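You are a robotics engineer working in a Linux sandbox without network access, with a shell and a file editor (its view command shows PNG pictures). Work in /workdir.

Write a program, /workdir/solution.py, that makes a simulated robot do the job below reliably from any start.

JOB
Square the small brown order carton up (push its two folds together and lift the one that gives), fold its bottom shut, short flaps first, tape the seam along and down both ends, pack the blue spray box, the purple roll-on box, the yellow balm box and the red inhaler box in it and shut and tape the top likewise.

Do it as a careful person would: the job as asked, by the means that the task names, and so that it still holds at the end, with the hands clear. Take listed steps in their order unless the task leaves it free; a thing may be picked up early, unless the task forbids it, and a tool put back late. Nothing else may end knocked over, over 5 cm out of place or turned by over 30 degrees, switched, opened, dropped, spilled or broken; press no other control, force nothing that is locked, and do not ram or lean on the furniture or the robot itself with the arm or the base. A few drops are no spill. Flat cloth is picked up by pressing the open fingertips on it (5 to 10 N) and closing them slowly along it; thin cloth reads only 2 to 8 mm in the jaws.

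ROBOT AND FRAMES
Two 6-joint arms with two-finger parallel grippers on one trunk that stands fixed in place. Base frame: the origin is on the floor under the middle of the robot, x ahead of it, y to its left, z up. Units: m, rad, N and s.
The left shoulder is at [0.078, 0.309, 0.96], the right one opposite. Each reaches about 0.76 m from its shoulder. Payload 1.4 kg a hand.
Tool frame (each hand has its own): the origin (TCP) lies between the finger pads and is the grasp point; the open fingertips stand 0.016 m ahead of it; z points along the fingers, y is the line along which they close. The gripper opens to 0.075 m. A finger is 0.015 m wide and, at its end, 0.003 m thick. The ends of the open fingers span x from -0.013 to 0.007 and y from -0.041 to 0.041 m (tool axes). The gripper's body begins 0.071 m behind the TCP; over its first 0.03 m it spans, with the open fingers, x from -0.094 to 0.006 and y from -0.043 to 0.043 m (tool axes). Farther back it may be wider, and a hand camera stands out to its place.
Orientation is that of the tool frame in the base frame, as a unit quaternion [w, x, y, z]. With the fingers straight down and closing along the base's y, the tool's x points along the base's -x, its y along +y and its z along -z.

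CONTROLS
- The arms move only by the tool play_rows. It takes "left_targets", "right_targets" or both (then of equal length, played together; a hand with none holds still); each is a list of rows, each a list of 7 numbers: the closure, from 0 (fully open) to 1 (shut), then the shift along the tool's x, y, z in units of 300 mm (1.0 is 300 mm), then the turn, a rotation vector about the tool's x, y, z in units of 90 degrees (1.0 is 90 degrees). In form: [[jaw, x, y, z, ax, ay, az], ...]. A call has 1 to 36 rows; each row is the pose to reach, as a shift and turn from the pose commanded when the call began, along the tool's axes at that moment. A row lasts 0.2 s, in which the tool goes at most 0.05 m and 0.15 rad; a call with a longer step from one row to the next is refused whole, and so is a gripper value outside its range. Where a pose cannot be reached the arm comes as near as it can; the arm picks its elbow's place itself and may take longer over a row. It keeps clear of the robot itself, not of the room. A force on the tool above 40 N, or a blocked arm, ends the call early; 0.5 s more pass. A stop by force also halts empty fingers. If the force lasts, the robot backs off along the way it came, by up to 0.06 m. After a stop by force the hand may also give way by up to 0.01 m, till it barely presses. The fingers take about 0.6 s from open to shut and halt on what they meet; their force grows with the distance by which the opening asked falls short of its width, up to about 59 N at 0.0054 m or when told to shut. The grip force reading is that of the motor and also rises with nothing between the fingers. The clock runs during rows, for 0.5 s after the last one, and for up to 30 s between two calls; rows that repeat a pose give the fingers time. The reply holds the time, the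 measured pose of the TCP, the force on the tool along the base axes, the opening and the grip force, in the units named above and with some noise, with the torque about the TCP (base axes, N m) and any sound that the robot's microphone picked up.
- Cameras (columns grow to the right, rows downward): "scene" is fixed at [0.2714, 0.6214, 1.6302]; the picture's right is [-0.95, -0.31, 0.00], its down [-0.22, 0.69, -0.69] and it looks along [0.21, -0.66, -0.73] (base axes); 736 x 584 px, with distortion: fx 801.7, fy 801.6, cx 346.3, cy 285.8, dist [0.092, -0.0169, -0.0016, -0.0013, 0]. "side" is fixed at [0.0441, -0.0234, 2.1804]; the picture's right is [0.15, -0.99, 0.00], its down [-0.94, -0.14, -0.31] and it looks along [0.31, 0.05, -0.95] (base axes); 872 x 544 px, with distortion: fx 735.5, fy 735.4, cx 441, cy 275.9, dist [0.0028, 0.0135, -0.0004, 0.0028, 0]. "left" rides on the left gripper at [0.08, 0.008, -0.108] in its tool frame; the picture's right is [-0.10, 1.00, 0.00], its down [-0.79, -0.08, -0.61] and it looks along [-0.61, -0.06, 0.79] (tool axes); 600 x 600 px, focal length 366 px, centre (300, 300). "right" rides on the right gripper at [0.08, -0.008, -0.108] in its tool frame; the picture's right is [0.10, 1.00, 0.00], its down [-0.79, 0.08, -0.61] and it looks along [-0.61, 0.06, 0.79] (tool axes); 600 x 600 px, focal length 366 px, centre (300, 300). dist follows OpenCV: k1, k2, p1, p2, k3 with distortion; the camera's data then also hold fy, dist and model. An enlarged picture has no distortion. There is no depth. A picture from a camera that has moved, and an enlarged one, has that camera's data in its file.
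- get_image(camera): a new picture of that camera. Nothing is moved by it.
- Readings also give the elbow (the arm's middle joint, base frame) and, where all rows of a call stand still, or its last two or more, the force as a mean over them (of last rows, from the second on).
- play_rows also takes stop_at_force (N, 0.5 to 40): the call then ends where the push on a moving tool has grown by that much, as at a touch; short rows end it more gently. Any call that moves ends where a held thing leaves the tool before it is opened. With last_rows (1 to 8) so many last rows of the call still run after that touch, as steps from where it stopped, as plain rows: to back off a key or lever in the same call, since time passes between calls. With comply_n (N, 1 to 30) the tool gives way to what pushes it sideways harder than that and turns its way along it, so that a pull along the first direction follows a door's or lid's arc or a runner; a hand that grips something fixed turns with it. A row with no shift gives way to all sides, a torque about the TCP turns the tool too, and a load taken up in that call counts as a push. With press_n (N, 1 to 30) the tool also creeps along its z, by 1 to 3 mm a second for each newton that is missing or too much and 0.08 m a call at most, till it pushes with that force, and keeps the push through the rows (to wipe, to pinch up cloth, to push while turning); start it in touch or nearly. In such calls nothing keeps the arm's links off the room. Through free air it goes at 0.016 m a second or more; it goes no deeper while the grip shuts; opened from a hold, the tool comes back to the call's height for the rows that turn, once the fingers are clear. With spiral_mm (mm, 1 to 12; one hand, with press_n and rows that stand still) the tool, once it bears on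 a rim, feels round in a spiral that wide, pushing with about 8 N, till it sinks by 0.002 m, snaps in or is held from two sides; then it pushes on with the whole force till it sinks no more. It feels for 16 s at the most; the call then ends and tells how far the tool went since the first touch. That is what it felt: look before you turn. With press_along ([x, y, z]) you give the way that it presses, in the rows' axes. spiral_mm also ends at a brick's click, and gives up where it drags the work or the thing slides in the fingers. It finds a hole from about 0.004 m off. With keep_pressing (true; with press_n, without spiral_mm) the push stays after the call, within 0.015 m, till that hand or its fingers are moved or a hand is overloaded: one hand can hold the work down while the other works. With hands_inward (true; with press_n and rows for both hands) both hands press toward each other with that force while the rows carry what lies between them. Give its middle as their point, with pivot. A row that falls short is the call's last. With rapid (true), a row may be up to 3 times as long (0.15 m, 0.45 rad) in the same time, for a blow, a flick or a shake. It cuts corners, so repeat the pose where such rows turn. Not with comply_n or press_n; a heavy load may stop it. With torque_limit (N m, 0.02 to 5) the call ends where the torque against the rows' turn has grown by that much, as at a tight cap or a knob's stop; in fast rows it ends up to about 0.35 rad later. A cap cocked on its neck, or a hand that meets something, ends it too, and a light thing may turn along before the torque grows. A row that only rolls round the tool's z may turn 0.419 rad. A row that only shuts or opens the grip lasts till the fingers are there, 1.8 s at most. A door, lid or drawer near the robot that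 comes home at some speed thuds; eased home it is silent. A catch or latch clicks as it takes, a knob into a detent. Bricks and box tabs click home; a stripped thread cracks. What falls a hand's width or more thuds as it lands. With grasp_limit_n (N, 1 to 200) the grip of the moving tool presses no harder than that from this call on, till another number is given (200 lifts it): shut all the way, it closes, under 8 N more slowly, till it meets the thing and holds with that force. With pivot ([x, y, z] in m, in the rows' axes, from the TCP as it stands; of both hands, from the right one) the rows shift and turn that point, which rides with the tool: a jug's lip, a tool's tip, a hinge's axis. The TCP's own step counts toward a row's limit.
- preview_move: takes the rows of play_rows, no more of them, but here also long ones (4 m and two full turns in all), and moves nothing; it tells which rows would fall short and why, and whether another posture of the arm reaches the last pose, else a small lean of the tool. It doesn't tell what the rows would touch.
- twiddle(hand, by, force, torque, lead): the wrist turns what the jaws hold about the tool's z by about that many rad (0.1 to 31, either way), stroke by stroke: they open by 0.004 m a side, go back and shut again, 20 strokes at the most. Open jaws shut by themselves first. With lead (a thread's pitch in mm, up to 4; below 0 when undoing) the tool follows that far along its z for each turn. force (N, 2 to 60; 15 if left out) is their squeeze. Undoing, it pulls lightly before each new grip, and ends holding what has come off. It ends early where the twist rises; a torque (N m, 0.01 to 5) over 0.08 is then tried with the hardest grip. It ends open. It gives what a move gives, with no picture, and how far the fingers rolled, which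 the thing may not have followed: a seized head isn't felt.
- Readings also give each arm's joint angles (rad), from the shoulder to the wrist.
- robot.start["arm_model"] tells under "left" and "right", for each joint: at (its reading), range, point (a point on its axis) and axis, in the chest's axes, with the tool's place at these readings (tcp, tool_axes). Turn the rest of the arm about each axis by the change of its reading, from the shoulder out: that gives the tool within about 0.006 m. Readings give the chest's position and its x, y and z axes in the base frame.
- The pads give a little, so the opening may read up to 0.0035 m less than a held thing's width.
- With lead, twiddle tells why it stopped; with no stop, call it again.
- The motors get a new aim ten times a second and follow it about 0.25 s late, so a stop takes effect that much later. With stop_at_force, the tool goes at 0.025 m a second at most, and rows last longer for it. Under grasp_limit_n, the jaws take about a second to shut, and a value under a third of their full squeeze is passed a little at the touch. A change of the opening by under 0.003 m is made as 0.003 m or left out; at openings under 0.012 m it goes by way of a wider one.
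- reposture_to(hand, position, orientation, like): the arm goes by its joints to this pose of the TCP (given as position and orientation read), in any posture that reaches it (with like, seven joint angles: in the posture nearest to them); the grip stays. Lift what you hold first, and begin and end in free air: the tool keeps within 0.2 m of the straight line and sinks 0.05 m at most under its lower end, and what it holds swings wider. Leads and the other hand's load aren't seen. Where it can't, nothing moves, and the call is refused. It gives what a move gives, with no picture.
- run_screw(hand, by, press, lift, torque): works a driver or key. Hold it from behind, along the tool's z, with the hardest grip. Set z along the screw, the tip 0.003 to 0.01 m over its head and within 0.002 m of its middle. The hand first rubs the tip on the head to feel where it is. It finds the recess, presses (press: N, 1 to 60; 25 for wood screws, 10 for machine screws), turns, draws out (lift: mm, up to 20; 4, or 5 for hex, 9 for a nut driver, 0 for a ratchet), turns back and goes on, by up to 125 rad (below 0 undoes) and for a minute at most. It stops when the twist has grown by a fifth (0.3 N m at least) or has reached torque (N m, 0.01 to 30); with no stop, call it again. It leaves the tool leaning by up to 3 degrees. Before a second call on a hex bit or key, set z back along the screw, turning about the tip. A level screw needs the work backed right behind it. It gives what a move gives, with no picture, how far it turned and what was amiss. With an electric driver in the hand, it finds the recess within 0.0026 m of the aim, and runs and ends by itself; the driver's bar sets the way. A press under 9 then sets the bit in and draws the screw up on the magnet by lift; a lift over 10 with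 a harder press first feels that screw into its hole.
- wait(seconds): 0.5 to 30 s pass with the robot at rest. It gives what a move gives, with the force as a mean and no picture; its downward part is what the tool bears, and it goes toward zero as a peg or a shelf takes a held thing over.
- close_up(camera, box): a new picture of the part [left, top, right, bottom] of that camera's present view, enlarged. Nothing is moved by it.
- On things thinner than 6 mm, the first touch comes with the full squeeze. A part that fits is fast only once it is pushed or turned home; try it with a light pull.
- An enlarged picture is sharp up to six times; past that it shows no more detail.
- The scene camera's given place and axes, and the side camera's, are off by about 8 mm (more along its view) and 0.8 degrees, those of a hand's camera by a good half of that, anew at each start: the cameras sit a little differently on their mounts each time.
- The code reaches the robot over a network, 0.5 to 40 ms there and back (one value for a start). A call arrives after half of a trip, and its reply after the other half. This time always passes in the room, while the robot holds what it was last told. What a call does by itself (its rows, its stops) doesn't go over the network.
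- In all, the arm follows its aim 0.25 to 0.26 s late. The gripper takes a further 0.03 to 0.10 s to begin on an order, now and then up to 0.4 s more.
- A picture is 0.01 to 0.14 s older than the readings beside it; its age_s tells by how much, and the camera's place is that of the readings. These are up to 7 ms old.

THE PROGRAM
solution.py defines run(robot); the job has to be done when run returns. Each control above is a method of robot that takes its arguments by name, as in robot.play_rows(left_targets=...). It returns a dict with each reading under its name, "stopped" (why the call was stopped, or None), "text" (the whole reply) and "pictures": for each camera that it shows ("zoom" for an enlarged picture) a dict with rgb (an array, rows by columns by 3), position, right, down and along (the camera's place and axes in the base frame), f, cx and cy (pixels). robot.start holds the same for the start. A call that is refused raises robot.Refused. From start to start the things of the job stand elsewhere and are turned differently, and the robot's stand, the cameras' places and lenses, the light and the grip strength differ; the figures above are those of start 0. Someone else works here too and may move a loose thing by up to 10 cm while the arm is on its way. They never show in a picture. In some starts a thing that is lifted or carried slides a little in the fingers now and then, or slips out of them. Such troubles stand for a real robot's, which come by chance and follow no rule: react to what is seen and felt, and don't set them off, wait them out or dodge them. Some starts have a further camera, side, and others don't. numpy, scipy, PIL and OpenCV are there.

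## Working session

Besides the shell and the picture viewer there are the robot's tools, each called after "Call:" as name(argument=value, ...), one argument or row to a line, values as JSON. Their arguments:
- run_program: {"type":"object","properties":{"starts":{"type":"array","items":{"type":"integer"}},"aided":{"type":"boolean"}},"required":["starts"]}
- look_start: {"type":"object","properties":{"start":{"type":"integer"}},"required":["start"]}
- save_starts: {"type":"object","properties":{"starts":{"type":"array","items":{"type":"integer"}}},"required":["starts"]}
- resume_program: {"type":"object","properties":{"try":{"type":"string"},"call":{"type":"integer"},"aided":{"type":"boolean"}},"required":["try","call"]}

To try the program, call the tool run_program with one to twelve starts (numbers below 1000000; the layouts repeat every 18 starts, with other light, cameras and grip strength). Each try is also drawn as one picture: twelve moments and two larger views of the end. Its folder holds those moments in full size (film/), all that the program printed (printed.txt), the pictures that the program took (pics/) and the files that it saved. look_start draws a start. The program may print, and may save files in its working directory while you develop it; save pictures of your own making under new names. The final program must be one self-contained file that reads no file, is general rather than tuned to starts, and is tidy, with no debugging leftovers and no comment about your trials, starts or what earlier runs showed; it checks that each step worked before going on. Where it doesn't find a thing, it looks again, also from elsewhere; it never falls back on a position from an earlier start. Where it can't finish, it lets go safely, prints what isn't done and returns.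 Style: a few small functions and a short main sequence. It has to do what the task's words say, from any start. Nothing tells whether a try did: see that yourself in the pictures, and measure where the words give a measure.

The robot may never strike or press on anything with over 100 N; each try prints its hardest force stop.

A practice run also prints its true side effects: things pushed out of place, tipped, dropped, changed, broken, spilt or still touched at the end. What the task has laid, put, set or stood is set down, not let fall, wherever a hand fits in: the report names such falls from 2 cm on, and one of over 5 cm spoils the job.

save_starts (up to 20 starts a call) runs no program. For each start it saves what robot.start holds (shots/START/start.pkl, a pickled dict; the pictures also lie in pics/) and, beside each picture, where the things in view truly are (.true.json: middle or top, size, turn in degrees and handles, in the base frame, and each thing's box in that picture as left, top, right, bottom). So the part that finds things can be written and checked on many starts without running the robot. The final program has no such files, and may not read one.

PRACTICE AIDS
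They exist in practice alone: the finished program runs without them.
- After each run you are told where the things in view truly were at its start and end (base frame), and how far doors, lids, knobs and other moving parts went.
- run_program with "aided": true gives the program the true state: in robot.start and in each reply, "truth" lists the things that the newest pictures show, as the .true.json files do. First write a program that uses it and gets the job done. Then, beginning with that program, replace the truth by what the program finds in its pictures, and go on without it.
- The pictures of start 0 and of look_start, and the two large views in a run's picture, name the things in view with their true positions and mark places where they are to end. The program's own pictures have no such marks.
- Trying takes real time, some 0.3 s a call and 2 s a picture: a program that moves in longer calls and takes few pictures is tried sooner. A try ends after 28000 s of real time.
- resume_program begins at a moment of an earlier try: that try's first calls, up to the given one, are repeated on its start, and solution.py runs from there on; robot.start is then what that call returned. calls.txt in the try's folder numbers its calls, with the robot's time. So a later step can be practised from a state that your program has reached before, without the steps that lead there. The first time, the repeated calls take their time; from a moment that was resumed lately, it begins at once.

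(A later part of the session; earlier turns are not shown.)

```bash
cd /workdir && cat src/p3_vision.py src/p4_things.py
```

```text
# ---------------------------------------------------------------------------- seeing

# hue, half width of hue, least and most saturation, least brightness
COLOURS = {'brown': (32, 11, 0.24, 0.68, 0.12), 'orange': (31, 10, 0.53, 2, 0.2),
           'green': (140, 45, 0.13, 0.5, 0.1), 'white': (0, 200, -1, 0.17, 0.55),
           'blue': (217, 18, 0.3, 2, 0.15), 'purple': (272, 22, 0.25, 2, 0.12),
           'yellow': (53, 9, 0.42, 2, 0.2), 'red': (3, 13, 0.42, 2, 0.15), 'dark': (0, 200, -1, 0.2, -1)}


def ramp(value, low, high):
    return np.clip((value - low) / (high - low), 0, 1)


class View:
    """A picture, the true place of its camera and the balls of the arms that hide things in it."""

    def __init__(self, picture, camera=None, place=None, blockers=np.zeros((0, 4)), tint=1):
        axes = np.column_stack([picture['right'], picture['down'], picture['along']])
        self.stated = pose(picture['position'], Rotation.from_matrix(axes).as_matrix())
        self.camera, self.place = camera, self.stated if place is None else place
        self.focus = np.array([picture['f'], picture.get('fy', picture['f'])])
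        self.centre = np.array([picture['cx'], picture['cy']]) - 0.5
        self.distortion = picture.get('dist', np.zeros(5))
        self.rgb = cv2.GaussianBlur((picture['rgb'] / tint).astype(np.float32), (0, 0), 0.7)
        self.blockers = np.c_[at(inverse(self.place), blockers[:, :3]), blockers[:, 3]]
        self.masks = {}

    def project(self, points, place=None):
        """Pixels of points; those that the camera cannot see land far outside the picture."""
        local = at(inverse(self.place if place is None else place), points)
        x, y = np.moveaxis(local[..., :2] / np.maximum(local[..., 2:], 1e-3), -1, 0)
        r = x * x + y * y
        k1, k2, p1, p2, k3 = self.distortion
        gain = np.where(r < 1.5, 1 + r * (k1 + r * (k2 + r * k3)), 10)
        return np.stack([x * gain + 2 * p1 * x * y + p2 * (r + 2 * x * x),
                         y * gain + 2 * p2 * x * y + p1 * (r + 2 * y * y)], -1) * self.focus + self.centre

    def shows(self, points, border=5):
        pixels = self.project(points)
        inside = ((pixels > border) & (pixels < np.array(self.rgb.shape[1::-1]) - border)).all(-1)
        local = at(inverse(self.place), points)
        distance = np.linalg.norm(local, axis=-1, keepdims=True)
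        centres, radii = self.blockers[:, :3], self.blockers[:, 3]
        along = local / distance @ centres.T
        hidden = ((centres ** 2).sum(1) - along ** 2 < radii ** 2) & (along > 0.05) & (along < distance)
        return inside & (local[..., 2] > 0.03) & ~hidden.any(-1)

    def mask(self, *colours):
        """How much each pixel has one of the colours, from 0 to 1."""
        if colours not in self.masks:
            hue, saturation, value = cv2.split(cv2.cvtColor(self.rgb / 255, cv2.COLOR_RGB2HSV))
            self.masks[colours] = np.max([
                ramp(np.abs(wrap(hue - middle)), width + 2, width - 2) * ramp(value, dim - 0.03, dim + 0.03)
                * ramp(saturation, low - 0.03, low + 0.03) * ramp(saturation, high + 0.03, high - 0.03)
                * (value < 0.3 if name == 'dark' else 1)
                for name in colours for middle, width, low, high, dim in [COLOURS[name]]], 0).astype(np.float32)
        return self.masks[colours]

    def sample(self, image, pixels):
        grid = pixels.reshape(len(pixels), -1, 2).astype(np.float32)
        found = cv2.remap(image, grid[..., 0], grid[..., 1], cv2.INTER_LINEAR, borderMode=cv2.BORDER_REPLICATE)
        return found.reshape(pixels.shape[:-1] + image.shape[2:])

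    def share(self, points, *colours):
        """The mean of a mask over those points that are in view, and how many they are."""
        points = points[self.shows(points)]
        return (self.sample(self.mask(*colours), self.project(points)).mean() if len(points) else 0), len(points)


def edge_points(halves, spacing):
    """Points along the edges of blocks: the block, the place in it and the edge's axis."""
    found = []
    for k, half in enumerate(halves):
        for axis, signs in itertools.product(range(3), itertools.product((-1, 1), repeat=2)):
            count = int(2 * half[axis] / spacing)
            if count > 1:
                points = np.tile(np.insert(signs, axis, 0) * half, (count, 1))
                points[:, axis] = np.linspace(-1, 1, count) * (half[axis] - spacing * 0.7)
                found.append(np.c_[np.full(count, k), points, np.full(count, axis)])
    found = np.concatenate(found)
    return found[:, 0].astype(int), found[:, 1:4], found[:, 4].astype(int)


def on_blocks(shape, block, local):
    return shape[0][block, :3, 3] + np.einsum('nij,nj->ni', shape[0][block, :3, :3], local)


def first_hit(shape, origin, rays):
    """Where each ray first meets the shape, in lengths of the ray; infinite where it misses."""
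    start = within(shape, origin)
    along = within(shape, origin + rays) - start + 1e-12
    a, b = (-shape[1] - start) / along, (shape[1] - start) / along
    near, far = np.minimum(a, b).max(-1), np.maximum(a, b).min(-1)
    return np.where((near < far) & (far > 0), near, np.inf).min(-1)


def outline(shape, view, place, others=None, spacing=0.006):
    """Points on a shape's silhouette: block, place in it, pixel and outward normal in the picture."""
    block, local, axis = edge_points(shape[1], spacing)
    points, eye = on_blocks(shape, block, local), place[:3, 3]
    keep = view.shows(at(view.place @ inverse(place), points))
    block, local, axis, points = block[keep], local[keep], axis[keep], points[keep]
    rays = points - eye
    normals = np.cross(shape[0][block, :3, axis], rays)
    normals /= np.linalg.norm(normals, axis=1, keepdims=True) + 1e-12
    normals *= np.sign(((points - shape[0][block, :3, 3]) * normals).sum(1, keepdims=True))
    pixel = np.linalg.norm(rays, axis=1, keepdims=True) / view.focus[0]
    keep = np.isinf(first_hit(shape, eye, rays + 0.0002 * normals))
    keep &= np.isinf(first_hit(shape, eye, rays + 3 * pixel * normals))
    if others is not None:
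        keep &= first_hit(others, eye, rays) > 1
    outward = normals[keep] @ place[:3, :2]
    outward /= np.linalg.norm(outward, axis=1, keepdims=True) + 1e-12
    return block[keep], local[keep], view.project(points[keep], place), outward


def seek_edges(view, pixels, outward, reach, colours):
    """How far out from each pixel the colours end, to a fraction of a pixel; NaN where they do not."""
    if not len(pixels):
        return np.zeros(0)
    span = np.arange(-reach - 4, reach + 4.1, 0.5)
    grid = pixels[:, None] + span[:, None] * outward[:, None]
    sums = np.cumsum(view.sample(view.mask(*colours), grid), 1)
    inner, rows = np.arange(8, len(span) - 8), np.arange(len(pixels))
    drop = (2 * sums[:, inner] - sums[:, inner - 7] - sums[:, inner + 7]) / 7
    best = (drop * (1 - 0.4 * np.abs(span[inner]) / reach)).argmax(1)
    window = view.sample(view.rgb, grid[rows[:, None], inner[best][:, None] + np.arange(-7, 8)])
    inside, outside = window[:, :3].mean(1), window[:, -3:].mean(1)
    contrast = inside - outside - 0.8 * (inside - outside).mean(1, keepdims=True)
    blend = np.einsum('nkc,nc->nk', window - outside[:, None], contrast)
    blend /= ((inside - outside) * contrast).sum(1, keepdims=True) + 1e-6
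    gripper = (outside.max(1) < 75) & (np.ptp(outside, axis=1) < 0.17 * outside.max(1) + 3)
    offset = span[inner[best]] - 3.75 + np.clip(blend, -0.1, 1.1).sum(1) / 2
    return np.where((drop[rows, best] > 0.6) & ~gripper, offset, np.nan)


class Fit:
    """Fits a model, which gives a shape for its parameters, to silhouettes in views.

    Each view may be nudged too, by about slack. The parameters stay within about spread of
    guess. Afterwards quality is the share of the silhouette that lies on an edge.
    """

    def __init__(self, model, guess, spread, views, colours, reach=0.02, others=None,
                 slack=(0.001, 0.003), spacing=0.006):
        self.model, self.views, self.size = model, views, len(guess)
        start = np.r_[guess, np.zeros(6 * len(views))]
        scale = np.r_[spread, np.tile(np.repeat(slack, 3), len(views))]
        middle = model(start[:self.size])[0][:, :3, 3].mean(0)
        self.pixel = [np.linalg.norm(view.place[:3, 3] - middle) / view.focus[0] for view in views]
        x = start.copy()
        for width in [reach * 0.6 ** k for k in range(12) if reach * 0.6 ** k > 0.003] + [0.002, 0.002]:
            total, precision = self.match(x, width, colours, others, spacing)
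            for _ in range(3):
                misses, J = self.linearised(x, scale)
                weights = 1 / (1 + (2 * misses / precision) ** 2) / precision ** 2
                normal = J.T @ (J * weights[:, None]) + np.eye(len(x))
                x = x - scale * np.linalg.solve(normal, J.T @ (weights * misses) + (x - start) / scale)
        self.x, self.places = x[:self.size], self.unpack(x)[1]
        self.covariance = np.linalg.inv(normal) * np.outer(scale, scale)
        self.doubt = np.sqrt(np.diag(self.covariance))[:self.size]
        self.support = int((np.abs(misses) < precision).sum())
        self.quality = self.support / max(total, 1)

    def unpack(self, x):
        nudges = x[self.size:].reshape(-1, 6)
        return self.model(x[:self.size]), [nudged(view.place, n) for view, n in zip(self.views, nudges)]

    def match(self, x, width, colours, others, spacing):
        shape, places = self.unpack(x)
        self.edges, total, precision = [], 0, []
        for view, place, pixel in zip(self.views, places, self.pixel):
            block, local, pixels, outward = outline(shape, view, place, others, spacing)
            reach = int(np.clip(width / pixel, 3, 70))
            offset = seek_edges(view, pixels, outward, reach, colours)
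            ok = ~np.isnan(offset)
            self.edges.append((block[ok], local[ok], (pixels + offset[:, None] * outward)[ok], outward[ok]))
            total, precision = total + len(ok), precision + [reach / 2] * ok.sum()
        return total, np.array(precision)

    def misses(self, shape, k, place):
        block, local, pixels, outward = self.edges[k]
        return ((self.views[k].project(on_blocks(shape, block, local), place) - pixels) * outward).sum(1)

    def linearised(self, x, scale):
        shape, places = self.unpack(x)
        steps = 1e-3 * np.diag(scale)
        shapes = [self.model((x + step)[:self.size]) for step in steps[:self.size]]
        misses, parts = [], []
        for k, place in enumerate(places):
            misses.append(self.misses(shape, k, place))
            parts.append(np.zeros((len(misses[k]), len(x))))
            for j, other in enumerate(shapes):
                parts[k][:, j] = self.misses(other, k, place) - misses[k]
            first = self.size + 6 * k
            for j in range(first, first + 6):
                parts[k][:, j] = self.misses(shape, k, nudged(place, steps[j, first:first + 6])) - misses[k]
        return np.concatenate(misses), np.concatenate(parts) / 1e-3


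class Map:
    """A grid over the workplace, on which views are laid together."""

    CELL = 0.005

    def __init__(self, middle=(0.42, -0.1), radius=(0.52, 0.85)):
        x, y = (np.arange(m - r, m + r, self.CELL) for m, r in zip(middle, radius))
        self.points = np.stack(np.meshgrid(x, y, [0.0], indexing='ij'), -1)[:, :, 0]

    def colour(self, views, colours, heights):
        """The mean of a mask over all views and heights that see each cell; 0 where none does."""
        total = seen = 0
        for view, height in itertools.product(views, heights):
            points = self.points + (TABLE + height) * Z
            shown = view.shows(points[::2, ::2]).repeat(2, 0).repeat(2, 1)[:len(points), :points.shape[1]]
            total = total + shown * view.sample(view.mask(*colours), view.project(points))
            seen = seen + shown
        return total / (seen + 0.3)

    def cover(self, values, size, heading):
        """The mean of values over a rectangle, for each place of its middle."""
        count = int(np.hypot(*size[:2]) / 2 / self.CELL) + 1
        cells = (np.indices((2 * count + 1,) * 2).transpose(1, 2, 0) - count) * self.CELL
        beyond = np.abs(cells @ turn(Z, heading)[:2, :2]) - np.array(size[:2]) / 2
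        kernel = ramp(beyond.max(-1), self.CELL / 2, -self.CELL / 2)
        return cv2.filter2D(values.astype(np.float32), -1, kernel / kernel.sum(), borderType=cv2.BORDER_CONSTANT)

    def search(self, values, size, headings=range(-90, 90, 6)):
        """The rectangle that covers the highest values: their mean and its x, y and heading."""
        scores = np.array([self.cover(values, size, heading) for heading in headings])
        k, i, j = np.unravel_index(scores.argmax(), scores.shape)
        return scores[k, i, j], np.r_[self.points[i, j, :2], headings[k]]


def locate(views, colours, size, grid=None, headings=range(-90, 90, 6)):
    """Roughly where a block of this colour and size stands on the table."""
    grid = grid or Map()
    heights = size[2] * (np.array([0.2, 0.5, 0.9]) if size[2] > 0.02 else np.ones(1))
    values = grid.colour(views, colours, heights) - grid.colour(views, ('green',), heights)
    return grid.search(values, size, headings)


# ---------------------------------------------------------------------------- the things

LONG, WIDE, CARD, FLAP, SLOT = 0.2, 0.15, 0.0035, 0.076, 0.003
LONG_WALL, SHORT_WALL = 0.106, 0.098
FLAT_CARTON = (LONG + WIDE, LONG_WALL + 2 * FLAP, 0.009)
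CARD_COLOUR = np.array([1.23, 1.03, 0.74])
BOX = np.array([0.128, 0.035, 0.082])
BOXES = ('blue', 'purple', 'yellow', 'red')
LEAFLET, LEAFLET_LEAN = (0.193, 0.42, 0.267), 30
ROLL, ROLLER = np.array([0.037, 0.0085, 0]), np.array([0.1415, -0.0505, 0])
HANDLE = np.array([-0.0885, -0.017, -0.002])
GUN_LEVEL = 0.029


def on_table(spot, height=0):
    """The pose for x, y and heading."""
    return pose([spot[0], spot[1], TABLE + height], turn(Z, spot[2]))


def spot_of(T):
    return np.r_[T[:2, 3], heading_of(T[:3, 0])]


def carton_shape(T, fold=90, upper=(0, 0, 0, 0), lower=(0, 0, 0, 0)):
    """Walls and flaps round T's z axis, in the order -y, +x, +y, -x; the long walls lie along x."""
    sides, parts = (LONG * X, WIDE * way(fold)), []
    for k, sign in enumerate((1, 1, -1, -1)):
        width, height = (WIDE, SHORT_WALL) if k % 2 else (LONG, LONG_WALL)
        along = sign * sides[k % 2] / width
        out = np.array([along[1], -along[0], 0])
        middle = sides[1 - k % 2] * (sign if k % 2 else -sign) / 2 + out * CARD / 2
        parts.append((pose(middle, np.column_stack([along, Z, out])), (width, height, CARD)))
        for end, angle in ((1, np.radians(upper[k])), (-1, np.radians(lower[k]))):
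            free, face = end * Z * np.cos(angle) - out * np.sin(angle), end * out * np.cos(angle) + Z * np.sin(angle)
            parts.append((pose(middle + (end * Z * height + free * FLAP) / 2, np.column_stack([along, free, face])),
                          (width - 2 * SLOT, FLAP, CARD)))
    return moved(blocks(*parts), T)


def lying_pose(spot, fold):
    """The carton on its front wall, with its bottom flaps to the right of the heading."""
    return on_table(spot, CARD + WIDE * way(fold)[1] / 2) @ pose(0, turn(X, 90))


def lying_carton(spot, fold=2):
    return carton_shape(lying_pose(spot, fold), fold)


def box_size(flat):
    return BOX[[0, 2, 1]] if flat else BOX


def box_shape(spot, flat):
    return block_on_table(spot, box_size(flat))


def leaflet_shape(spot):
    depth, width, height = LEAFLET
    slope = turn(Y, LEAFLET_LEAN - 90)
    length = height / slope[2, 0]
    return blocks((on_table(spot) @ pose(-depth / 2 * X, slope) @ pose(length / 2 * X), (length, width, 0.002)))


def block_on_table(spot, size):
    return blocks((on_table(spot, size[2] / 2), size))


def gun_shape(T):
    """The tape roll and the handle."""
    roll = [(pose(ROLL, turn(Z, angle)), (0.1075, 0.0142, 0.05)) for angle in range(0, 180, 15)]
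    return moved(blocks(*roll, (pose(HANDLE), (0.13, 0.021, 0.033))), T)


def gun_bulk(T):
    return moved(blocks((pose(ROLL), (0.11, 0.11, 0.058)), (pose(HANDLE), (0.13, 0.025, 0.036)),
                        (pose([0.12, -0.035, 0]), (0.07, 0.06, 0.058))), T)


# ---------------------------------------------------------------------------- getting bearings

def rest_pose(arm):
    return pose([0.18, -0.55 * arm.side, 1.05], facing(-65 * arm.side, 72))


def rest(*arms):
    for arm in arms:
        arm.travel(rest_pose(arm))


def viewpoints(arm, target, distances=(0.25, 0.4), slopes=(35, 85), margin=0.04):
    """Free postures from which the hand's camera sees target above the fingers."""
    random, count = np.random.default_rng(len(arm.bot.obstacles)), 1500
    angles = random.uniform([0, 90 + slopes[0], 0], [360, 90 + slopes[1], 360], (count, 3))
    cameras = np.tile(np.eye(4), (count, 1, 1))
    cameras[:, :3, :3] = Rotation.from_euler('ZYZ', angles, degrees=True).as_matrix()
    cameras[:, :3, 3] = target - cameras[:, :3, 2] * random.uniform(*distances, (count, 1))
    q, room = arm.solve(cameras @ pose(0, turn(X, -13)) @ inverse(arm.mount))
    q = q[room > 0.1]
    return q[arm.clearance(q) > margin] if len(q) else q


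def look_at(arm, target, unlike=None, **limits):
    """Takes a picture of target from the nearest good posture, on another side than unlike."""
    postures = viewpoints(arm, target, **limits)
    check(len(postures), 'the %s arm has no place to look from' % arm.name)
    cost = np.linalg.norm((postures - arm.aim) * [2, 2, 2, 1, 1, 0.7], axis=1)
    if unlike is not None:
        eyes = (arm.tool(postures) @ arm.mount)[:, :3, 3]
        cost -= 15 * np.linalg.norm(eyes - unlike.place[:3, 3], axis=1).clip(0, 0.2)
    arm.travel(arm.tool(postures[cost.argmin()]))
    return arm.bot.look(arm)


def varied(postures, start, count):
    """Some postures that differ much from each other, in an order that is quick to go through."""
    chosen, tour = [postures[np.abs(postures - start).max(1).argmin()]], [start]
    while len(chosen) < count:
        nearest = np.linalg.norm((postures[:, None] - chosen) * [2, 1.5, 1.5, 1, 1, 0.7], axis=2).min(1)
        chosen.append(postures[nearest.argmax()])
    while chosen:
        tour.append(chosen.pop(np.abs(np.array(chosen) - tour[-1]).max(1).argmin()))
    return tour[1:]


def adjust(bot, sightings, spot):
    """Calibrates both arms from where their cameras were seen to be; gives the carton's spot."""
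    spread = np.r_[np.tile(np.repeat([0.012, 0.04, 0.006, 0.01, 0.003, 0.005], 3), 2), 0.03, 0.03, 3]

    def misses(x):
        errors = x * spread
        bot.left.calibrate(errors[:18])
        bot.right.calibrate(errors[18:36])
        change, found = on_table(spot + errors[36:]) @ inverse(on_table(spot)), [x]
        for arm, encoders, place, weights in sightings:
            miss = weights @ difference(arm.tool(encoders + arm.offsets) @ arm.mount, change @ place)
            found.append(miss / (1 + miss @ miss / 50) ** 0.25)
        return np.concatenate(found)

    x = least_squares(misses, np.zeros(len(spread)), max_nfev=5).x
    misses(x)
    return spot + (x * spread)[36:]


def balance_colours(bot, view, spot):
    """Learns a camera's colour cast from the card."""
    patch = np.random.default_rng(0).uniform(-0.1, 0.1, (200, 3)) * [1, 1, 0]
    points = at(on_table(spot, 0.009), patch)
    colour = np.median(view.sample(view.rgb, view.project(points[view.shows(points)])), axis=0)
    tint = colour / CARD_COLOUR
    bot.tints[view.camera] = bot.tints.get(view.camera, 1) * np.clip(tint / tint.mean(), 0.85, 1.15)


def find_flat_carton(views, slack):
    score, spot = locate(views, ('brown',), FLAT_CARTON)
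    check(score > 0.4, 'the flat carton is not in sight')
    spot[2] = wrap(spot[2] + 90, 180) - 90
    return Fit(lying_carton, spot, [0.01, 0.01, 3], views, ('brown',), 0.03, slack=slack).x


def put_flat_carton(bot, spot):
    bot.places['carton'], bot.obstacles['carton'] = spot, block_on_table(spot, FLAT_CARTON)


def calibrate_fixed(bot, old, new, spot):
    """Corrects a fixed camera's place; one that sees too little of the carton is not used."""
    shape, whole = lying_carton(spot), bot.fixed[new.camera]
    fit = Fit(lambda _: shape, [], [], [new], ('brown',), 0.035, slack=(0.01, 0.014))
    if fit.support < 90:
        del bot.fixed[new.camera]
        return
    old.place = new.place = fit.places[0]
    earlier = Fit(lambda _: shape, [], [], [old], ('brown',), 0.002, slack=(1e-4, 1e-4))
    check(earlier.support > 0.7 * fit.support, 'the carton was moved meanwhile')
    whole.place = new.place @ inverse(new.stated) @ whole.stated
    balance_colours(bot, new, spot)


def calibrate(bot):
    """Looks at the flat carton from many postures to learn the errors of arms and cameras."""
    bot.obstacles = {'unknown': blocks((pose([0.5, 0, TABLE]), (1, 2, 0.2)), (pose([0.8, 0, 1]), (0.45, 2, 0.6)))}
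    rest(*bot.arms)
    first = spot = find_flat_carton(bot.look_fixed(), (0.008, 0.014))
    middle, shape = np.r_[spot[:2], TABLE], lying_carton(spot)
    before, sightings, views = bot.look_fixed(middle, 0.25), [], []
    for arm in bot.arms:
        for k, q in enumerate(varied(viewpoints(arm, middle, (0.27, 0.42)), arm.aim, 8)):
            arm.travel(arm.tool(q))
            view = bot.look(arm)
            view.place = on_table(first) @ inverse(on_table(spot)) @ view.place
            known = sum(seen[0] is arm for seen in sightings) > 1
            fit = Fit(lambda _: shape, [], [], [view], ('brown',), 0.025 if known else 0.07, slack=(0.02, 0.06))
            if fit.quality > 0.5 and fit.support > 60:
                noise = fit.covariance * 0.1 + np.diag(np.repeat([0.0005, 0.0012], 3) ** 2)
                sightings.append((arm, arm.encoders, fit.places[0], np.linalg.cholesky(np.linalg.inv(noise)).T))
                spot = adjust(bot, sightings, first)
                views.append(view)
                view.place = fit.places[0]
        check(sum(seen[0] is arm for seen in sightings) > 4, 'the %s camera saw too little of the carton' % arm.name)
        balance_colours(bot, views[-1], first)
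        rest(arm)
    for old, new in zip(before, bot.look_fixed(middle, 0.25)):
        calibrate_fixed(bot, old, new, spot)
    put_flat_carton(bot, spot)


def find_table(bot, views):
    """The table's frame has its origin in the middle of the front edge and x pointing inward."""
    grid = Map()
    green = cv2.morphologyEx(np.uint8(grid.colour(views, ('green',), [0]) > 0.45), cv2.MORPH_OPEN, np.ones((5, 5)))
    _, labels, stats, _ = cv2.connectedComponentsWithStats(green)
    cells = grid.points[(stats[labels, cv2.CC_STAT_AREA] > 400) & (green > 0)][:, :2]
    check(len(cells) > 2000, 'the table is not in sight')
    middle, size, angle = cv2.minAreaRect(np.float32(cells * 1000))
    heading, size = wrap(angle + 90 * (size[0] > size[1]), 180), np.sort(size) / 1000 + grid.CELL
    centre = on_table([middle[0] / 1000, middle[1] / 1000, heading])
    bot.table, bot.table_size = centre @ pose(-size[0] / 2 * X), size
    bot.obstacles['table'] = blocks((centre @ pose(-0.1 * Z), (size[0] + 0.01, 2.5, 0.2)))
    inside = (np.abs(at(inverse(centre), grid.points)[..., :2]) < size / 2).all(-1)
    card = grid.colour(views, ('white',), [0]) - 3 * grid.colour(views, ('green',), [0])
    _, spot = grid.search(card * inside, LEAFLET, [heading])
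    bot.places['leaflet'] = Fit(leaflet_shape, spot, [0.02, 0.02, 3], views, ('white',), 0.03).x
    bot.obstacles['leaflet'] = joined([leaflet_shape(bot.places['leaflet']),
                                       block_on_table(bot.places['leaflet'], LEAFLET[:2] + (0.02,))])
    bot.obstacles['wall'] = blocks((bot.table @ pose((size[0] + 0.1) * X), (0.2, 2.5, 2)))


def others_than(bot, *names):
    return joined([shape for name, shape in bot.obstacles.items() if name not in names + ('table', 'wall', 'unknown')])


def find_gun(bot, views, near=None):
    grid = Map() if near is None else Map(near[:2], (0.3, 0.3))
    roll = grid.cover(grid.colour(views, ('orange', 'red'), [0.01, 0.03, 0.05]), (0.09, 0.09), 0)
    roll = np.minimum(roll, 3 * grid.cover(grid.colour(views, ('orange',), [0.01, 0.03, 0.05]), (0.09, 0.09), 0))
    check(roll.max() > 0.35, 'the tape gun is not in sight')
    middle = grid.points.reshape(-1, 3)[roll.argmax()]
    spots = [np.r_[(middle - turn(Z, heading) @ ROLL)[:2], heading] for heading in range(-180, 180, 4)]
    handle = HANDLE + np.linspace(-0.06, 0.06, 13)[:, None] * X
    spot = max(spots, key=lambda s: sum(np.prod(view.share(at(on_table(s, GUN_LEVEL), handle), 'red')) for view in views))
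    fit = Fit(lambda s: gun_shape(on_table(s, GUN_LEVEL)), spot, [0.02, 0.02, 10], views, ('orange', 'red'), 0.015)
    check(fit.support > 30, 'the tape gun is not clearly seen')
    bot.places['gun'], bot.obstacles['gun'] = fit.x, gun_bulk(on_table(fit.x, GUN_LEVEL))
    return fit


def find_box(bot, colour, views, near=None):
    """Finds a box, standing or flat, in the views."""
    grid, fits = Map() if near is None else Map(near[:2], (0.2, 0.2)), {}
    for flat in (False, True):
        score, spot = locate(views, (colour,), box_size(flat), grid)
        if score > 0.2:
            fits[flat] = Fit(lambda s: box_shape(s, flat), spot, [0.02, 0.02, 15], views, (colour, 'white'), 0.018,
                             others_than(bot, colour))
    check(fits, 'the %s box is not in sight' % colour)
    flat = max(fits, key=lambda key: fits[key].quality)
    check(fits[flat].quality > 0.35 and fits[flat].support > 25, 'the %s box is not clearly seen' % colour)
    put_box(bot, colour, fits[flat].x, flat)
    return fits


def put_box(bot, colour, spot, flat):
    bot.places[colour], bot.flat[colour], bot.obstacles[colour] = spot, flat, box_shape(spot, flat)


def track_box(bot, colour, *arms):
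    """Looks at a box where it should be, and farther afield if it is not there."""
    spot, flat = bot.places[colour], bot.flat[colour]
    middle = on_table(spot, 0.03)[:3, 3]
    views = [bot.look(arm) for arm in arms] + bot.look_fixed(middle)
    fit = Fit(lambda s: box_shape(s, flat), spot, [0.01, 0.01, 8], views, (colour, 'white'), 0.012,
              others_than(bot, colour))
    if fit.quality > 0.55 and fit.support > 40 and (fit.doubt < [0.002, 0.002, 2]).all():
        return put_box(bot, colour, fit.x, flat)
    arm = arms[0] if arms else min(bot.arms, key=lambda a: np.linalg.norm(a.shoulder - middle))
    bot.obstacles['unknown'] = block_on_table(spot, (0.3, 0.3, 0.085))
    try:
        views.append(look_at(arm, middle, distances=(0.25, 0.45), slopes=(40, 85)))
        views.append(look_at(arm, middle, views[-1], distances=(0.25, 0.45), slopes=(30, 85)))
    finally:
        del bot.obstacles['unknown']
    find_box(bot, colour, views)


def survey(bot):
    """Finds the table, the leaflet, the tape gun and the boxes."""
    carton, views = on_table(bot.places['carton']), bot.look_fixed()
    for arm in bot.arms:
        target = np.r_[0.9 * bot.places['carton'][0], carton[1, 3] - 0.33 * arm.side, TABLE]
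        views.append(look_at(arm, target, distances=(0.33, 0.45), slopes=(50, 85)))
        views.append(look_at(arm, target, views[-1], distances=(0.33, 0.45), slopes=(45, 85)))
        rest(arm)
    find_table(bot, views)
    find_gun(bot, views)
    for colour in BOXES * 2:
        find_box(bot, colour, views, bot.places.get(colour))
    del bot.obstacles['unknown']
```

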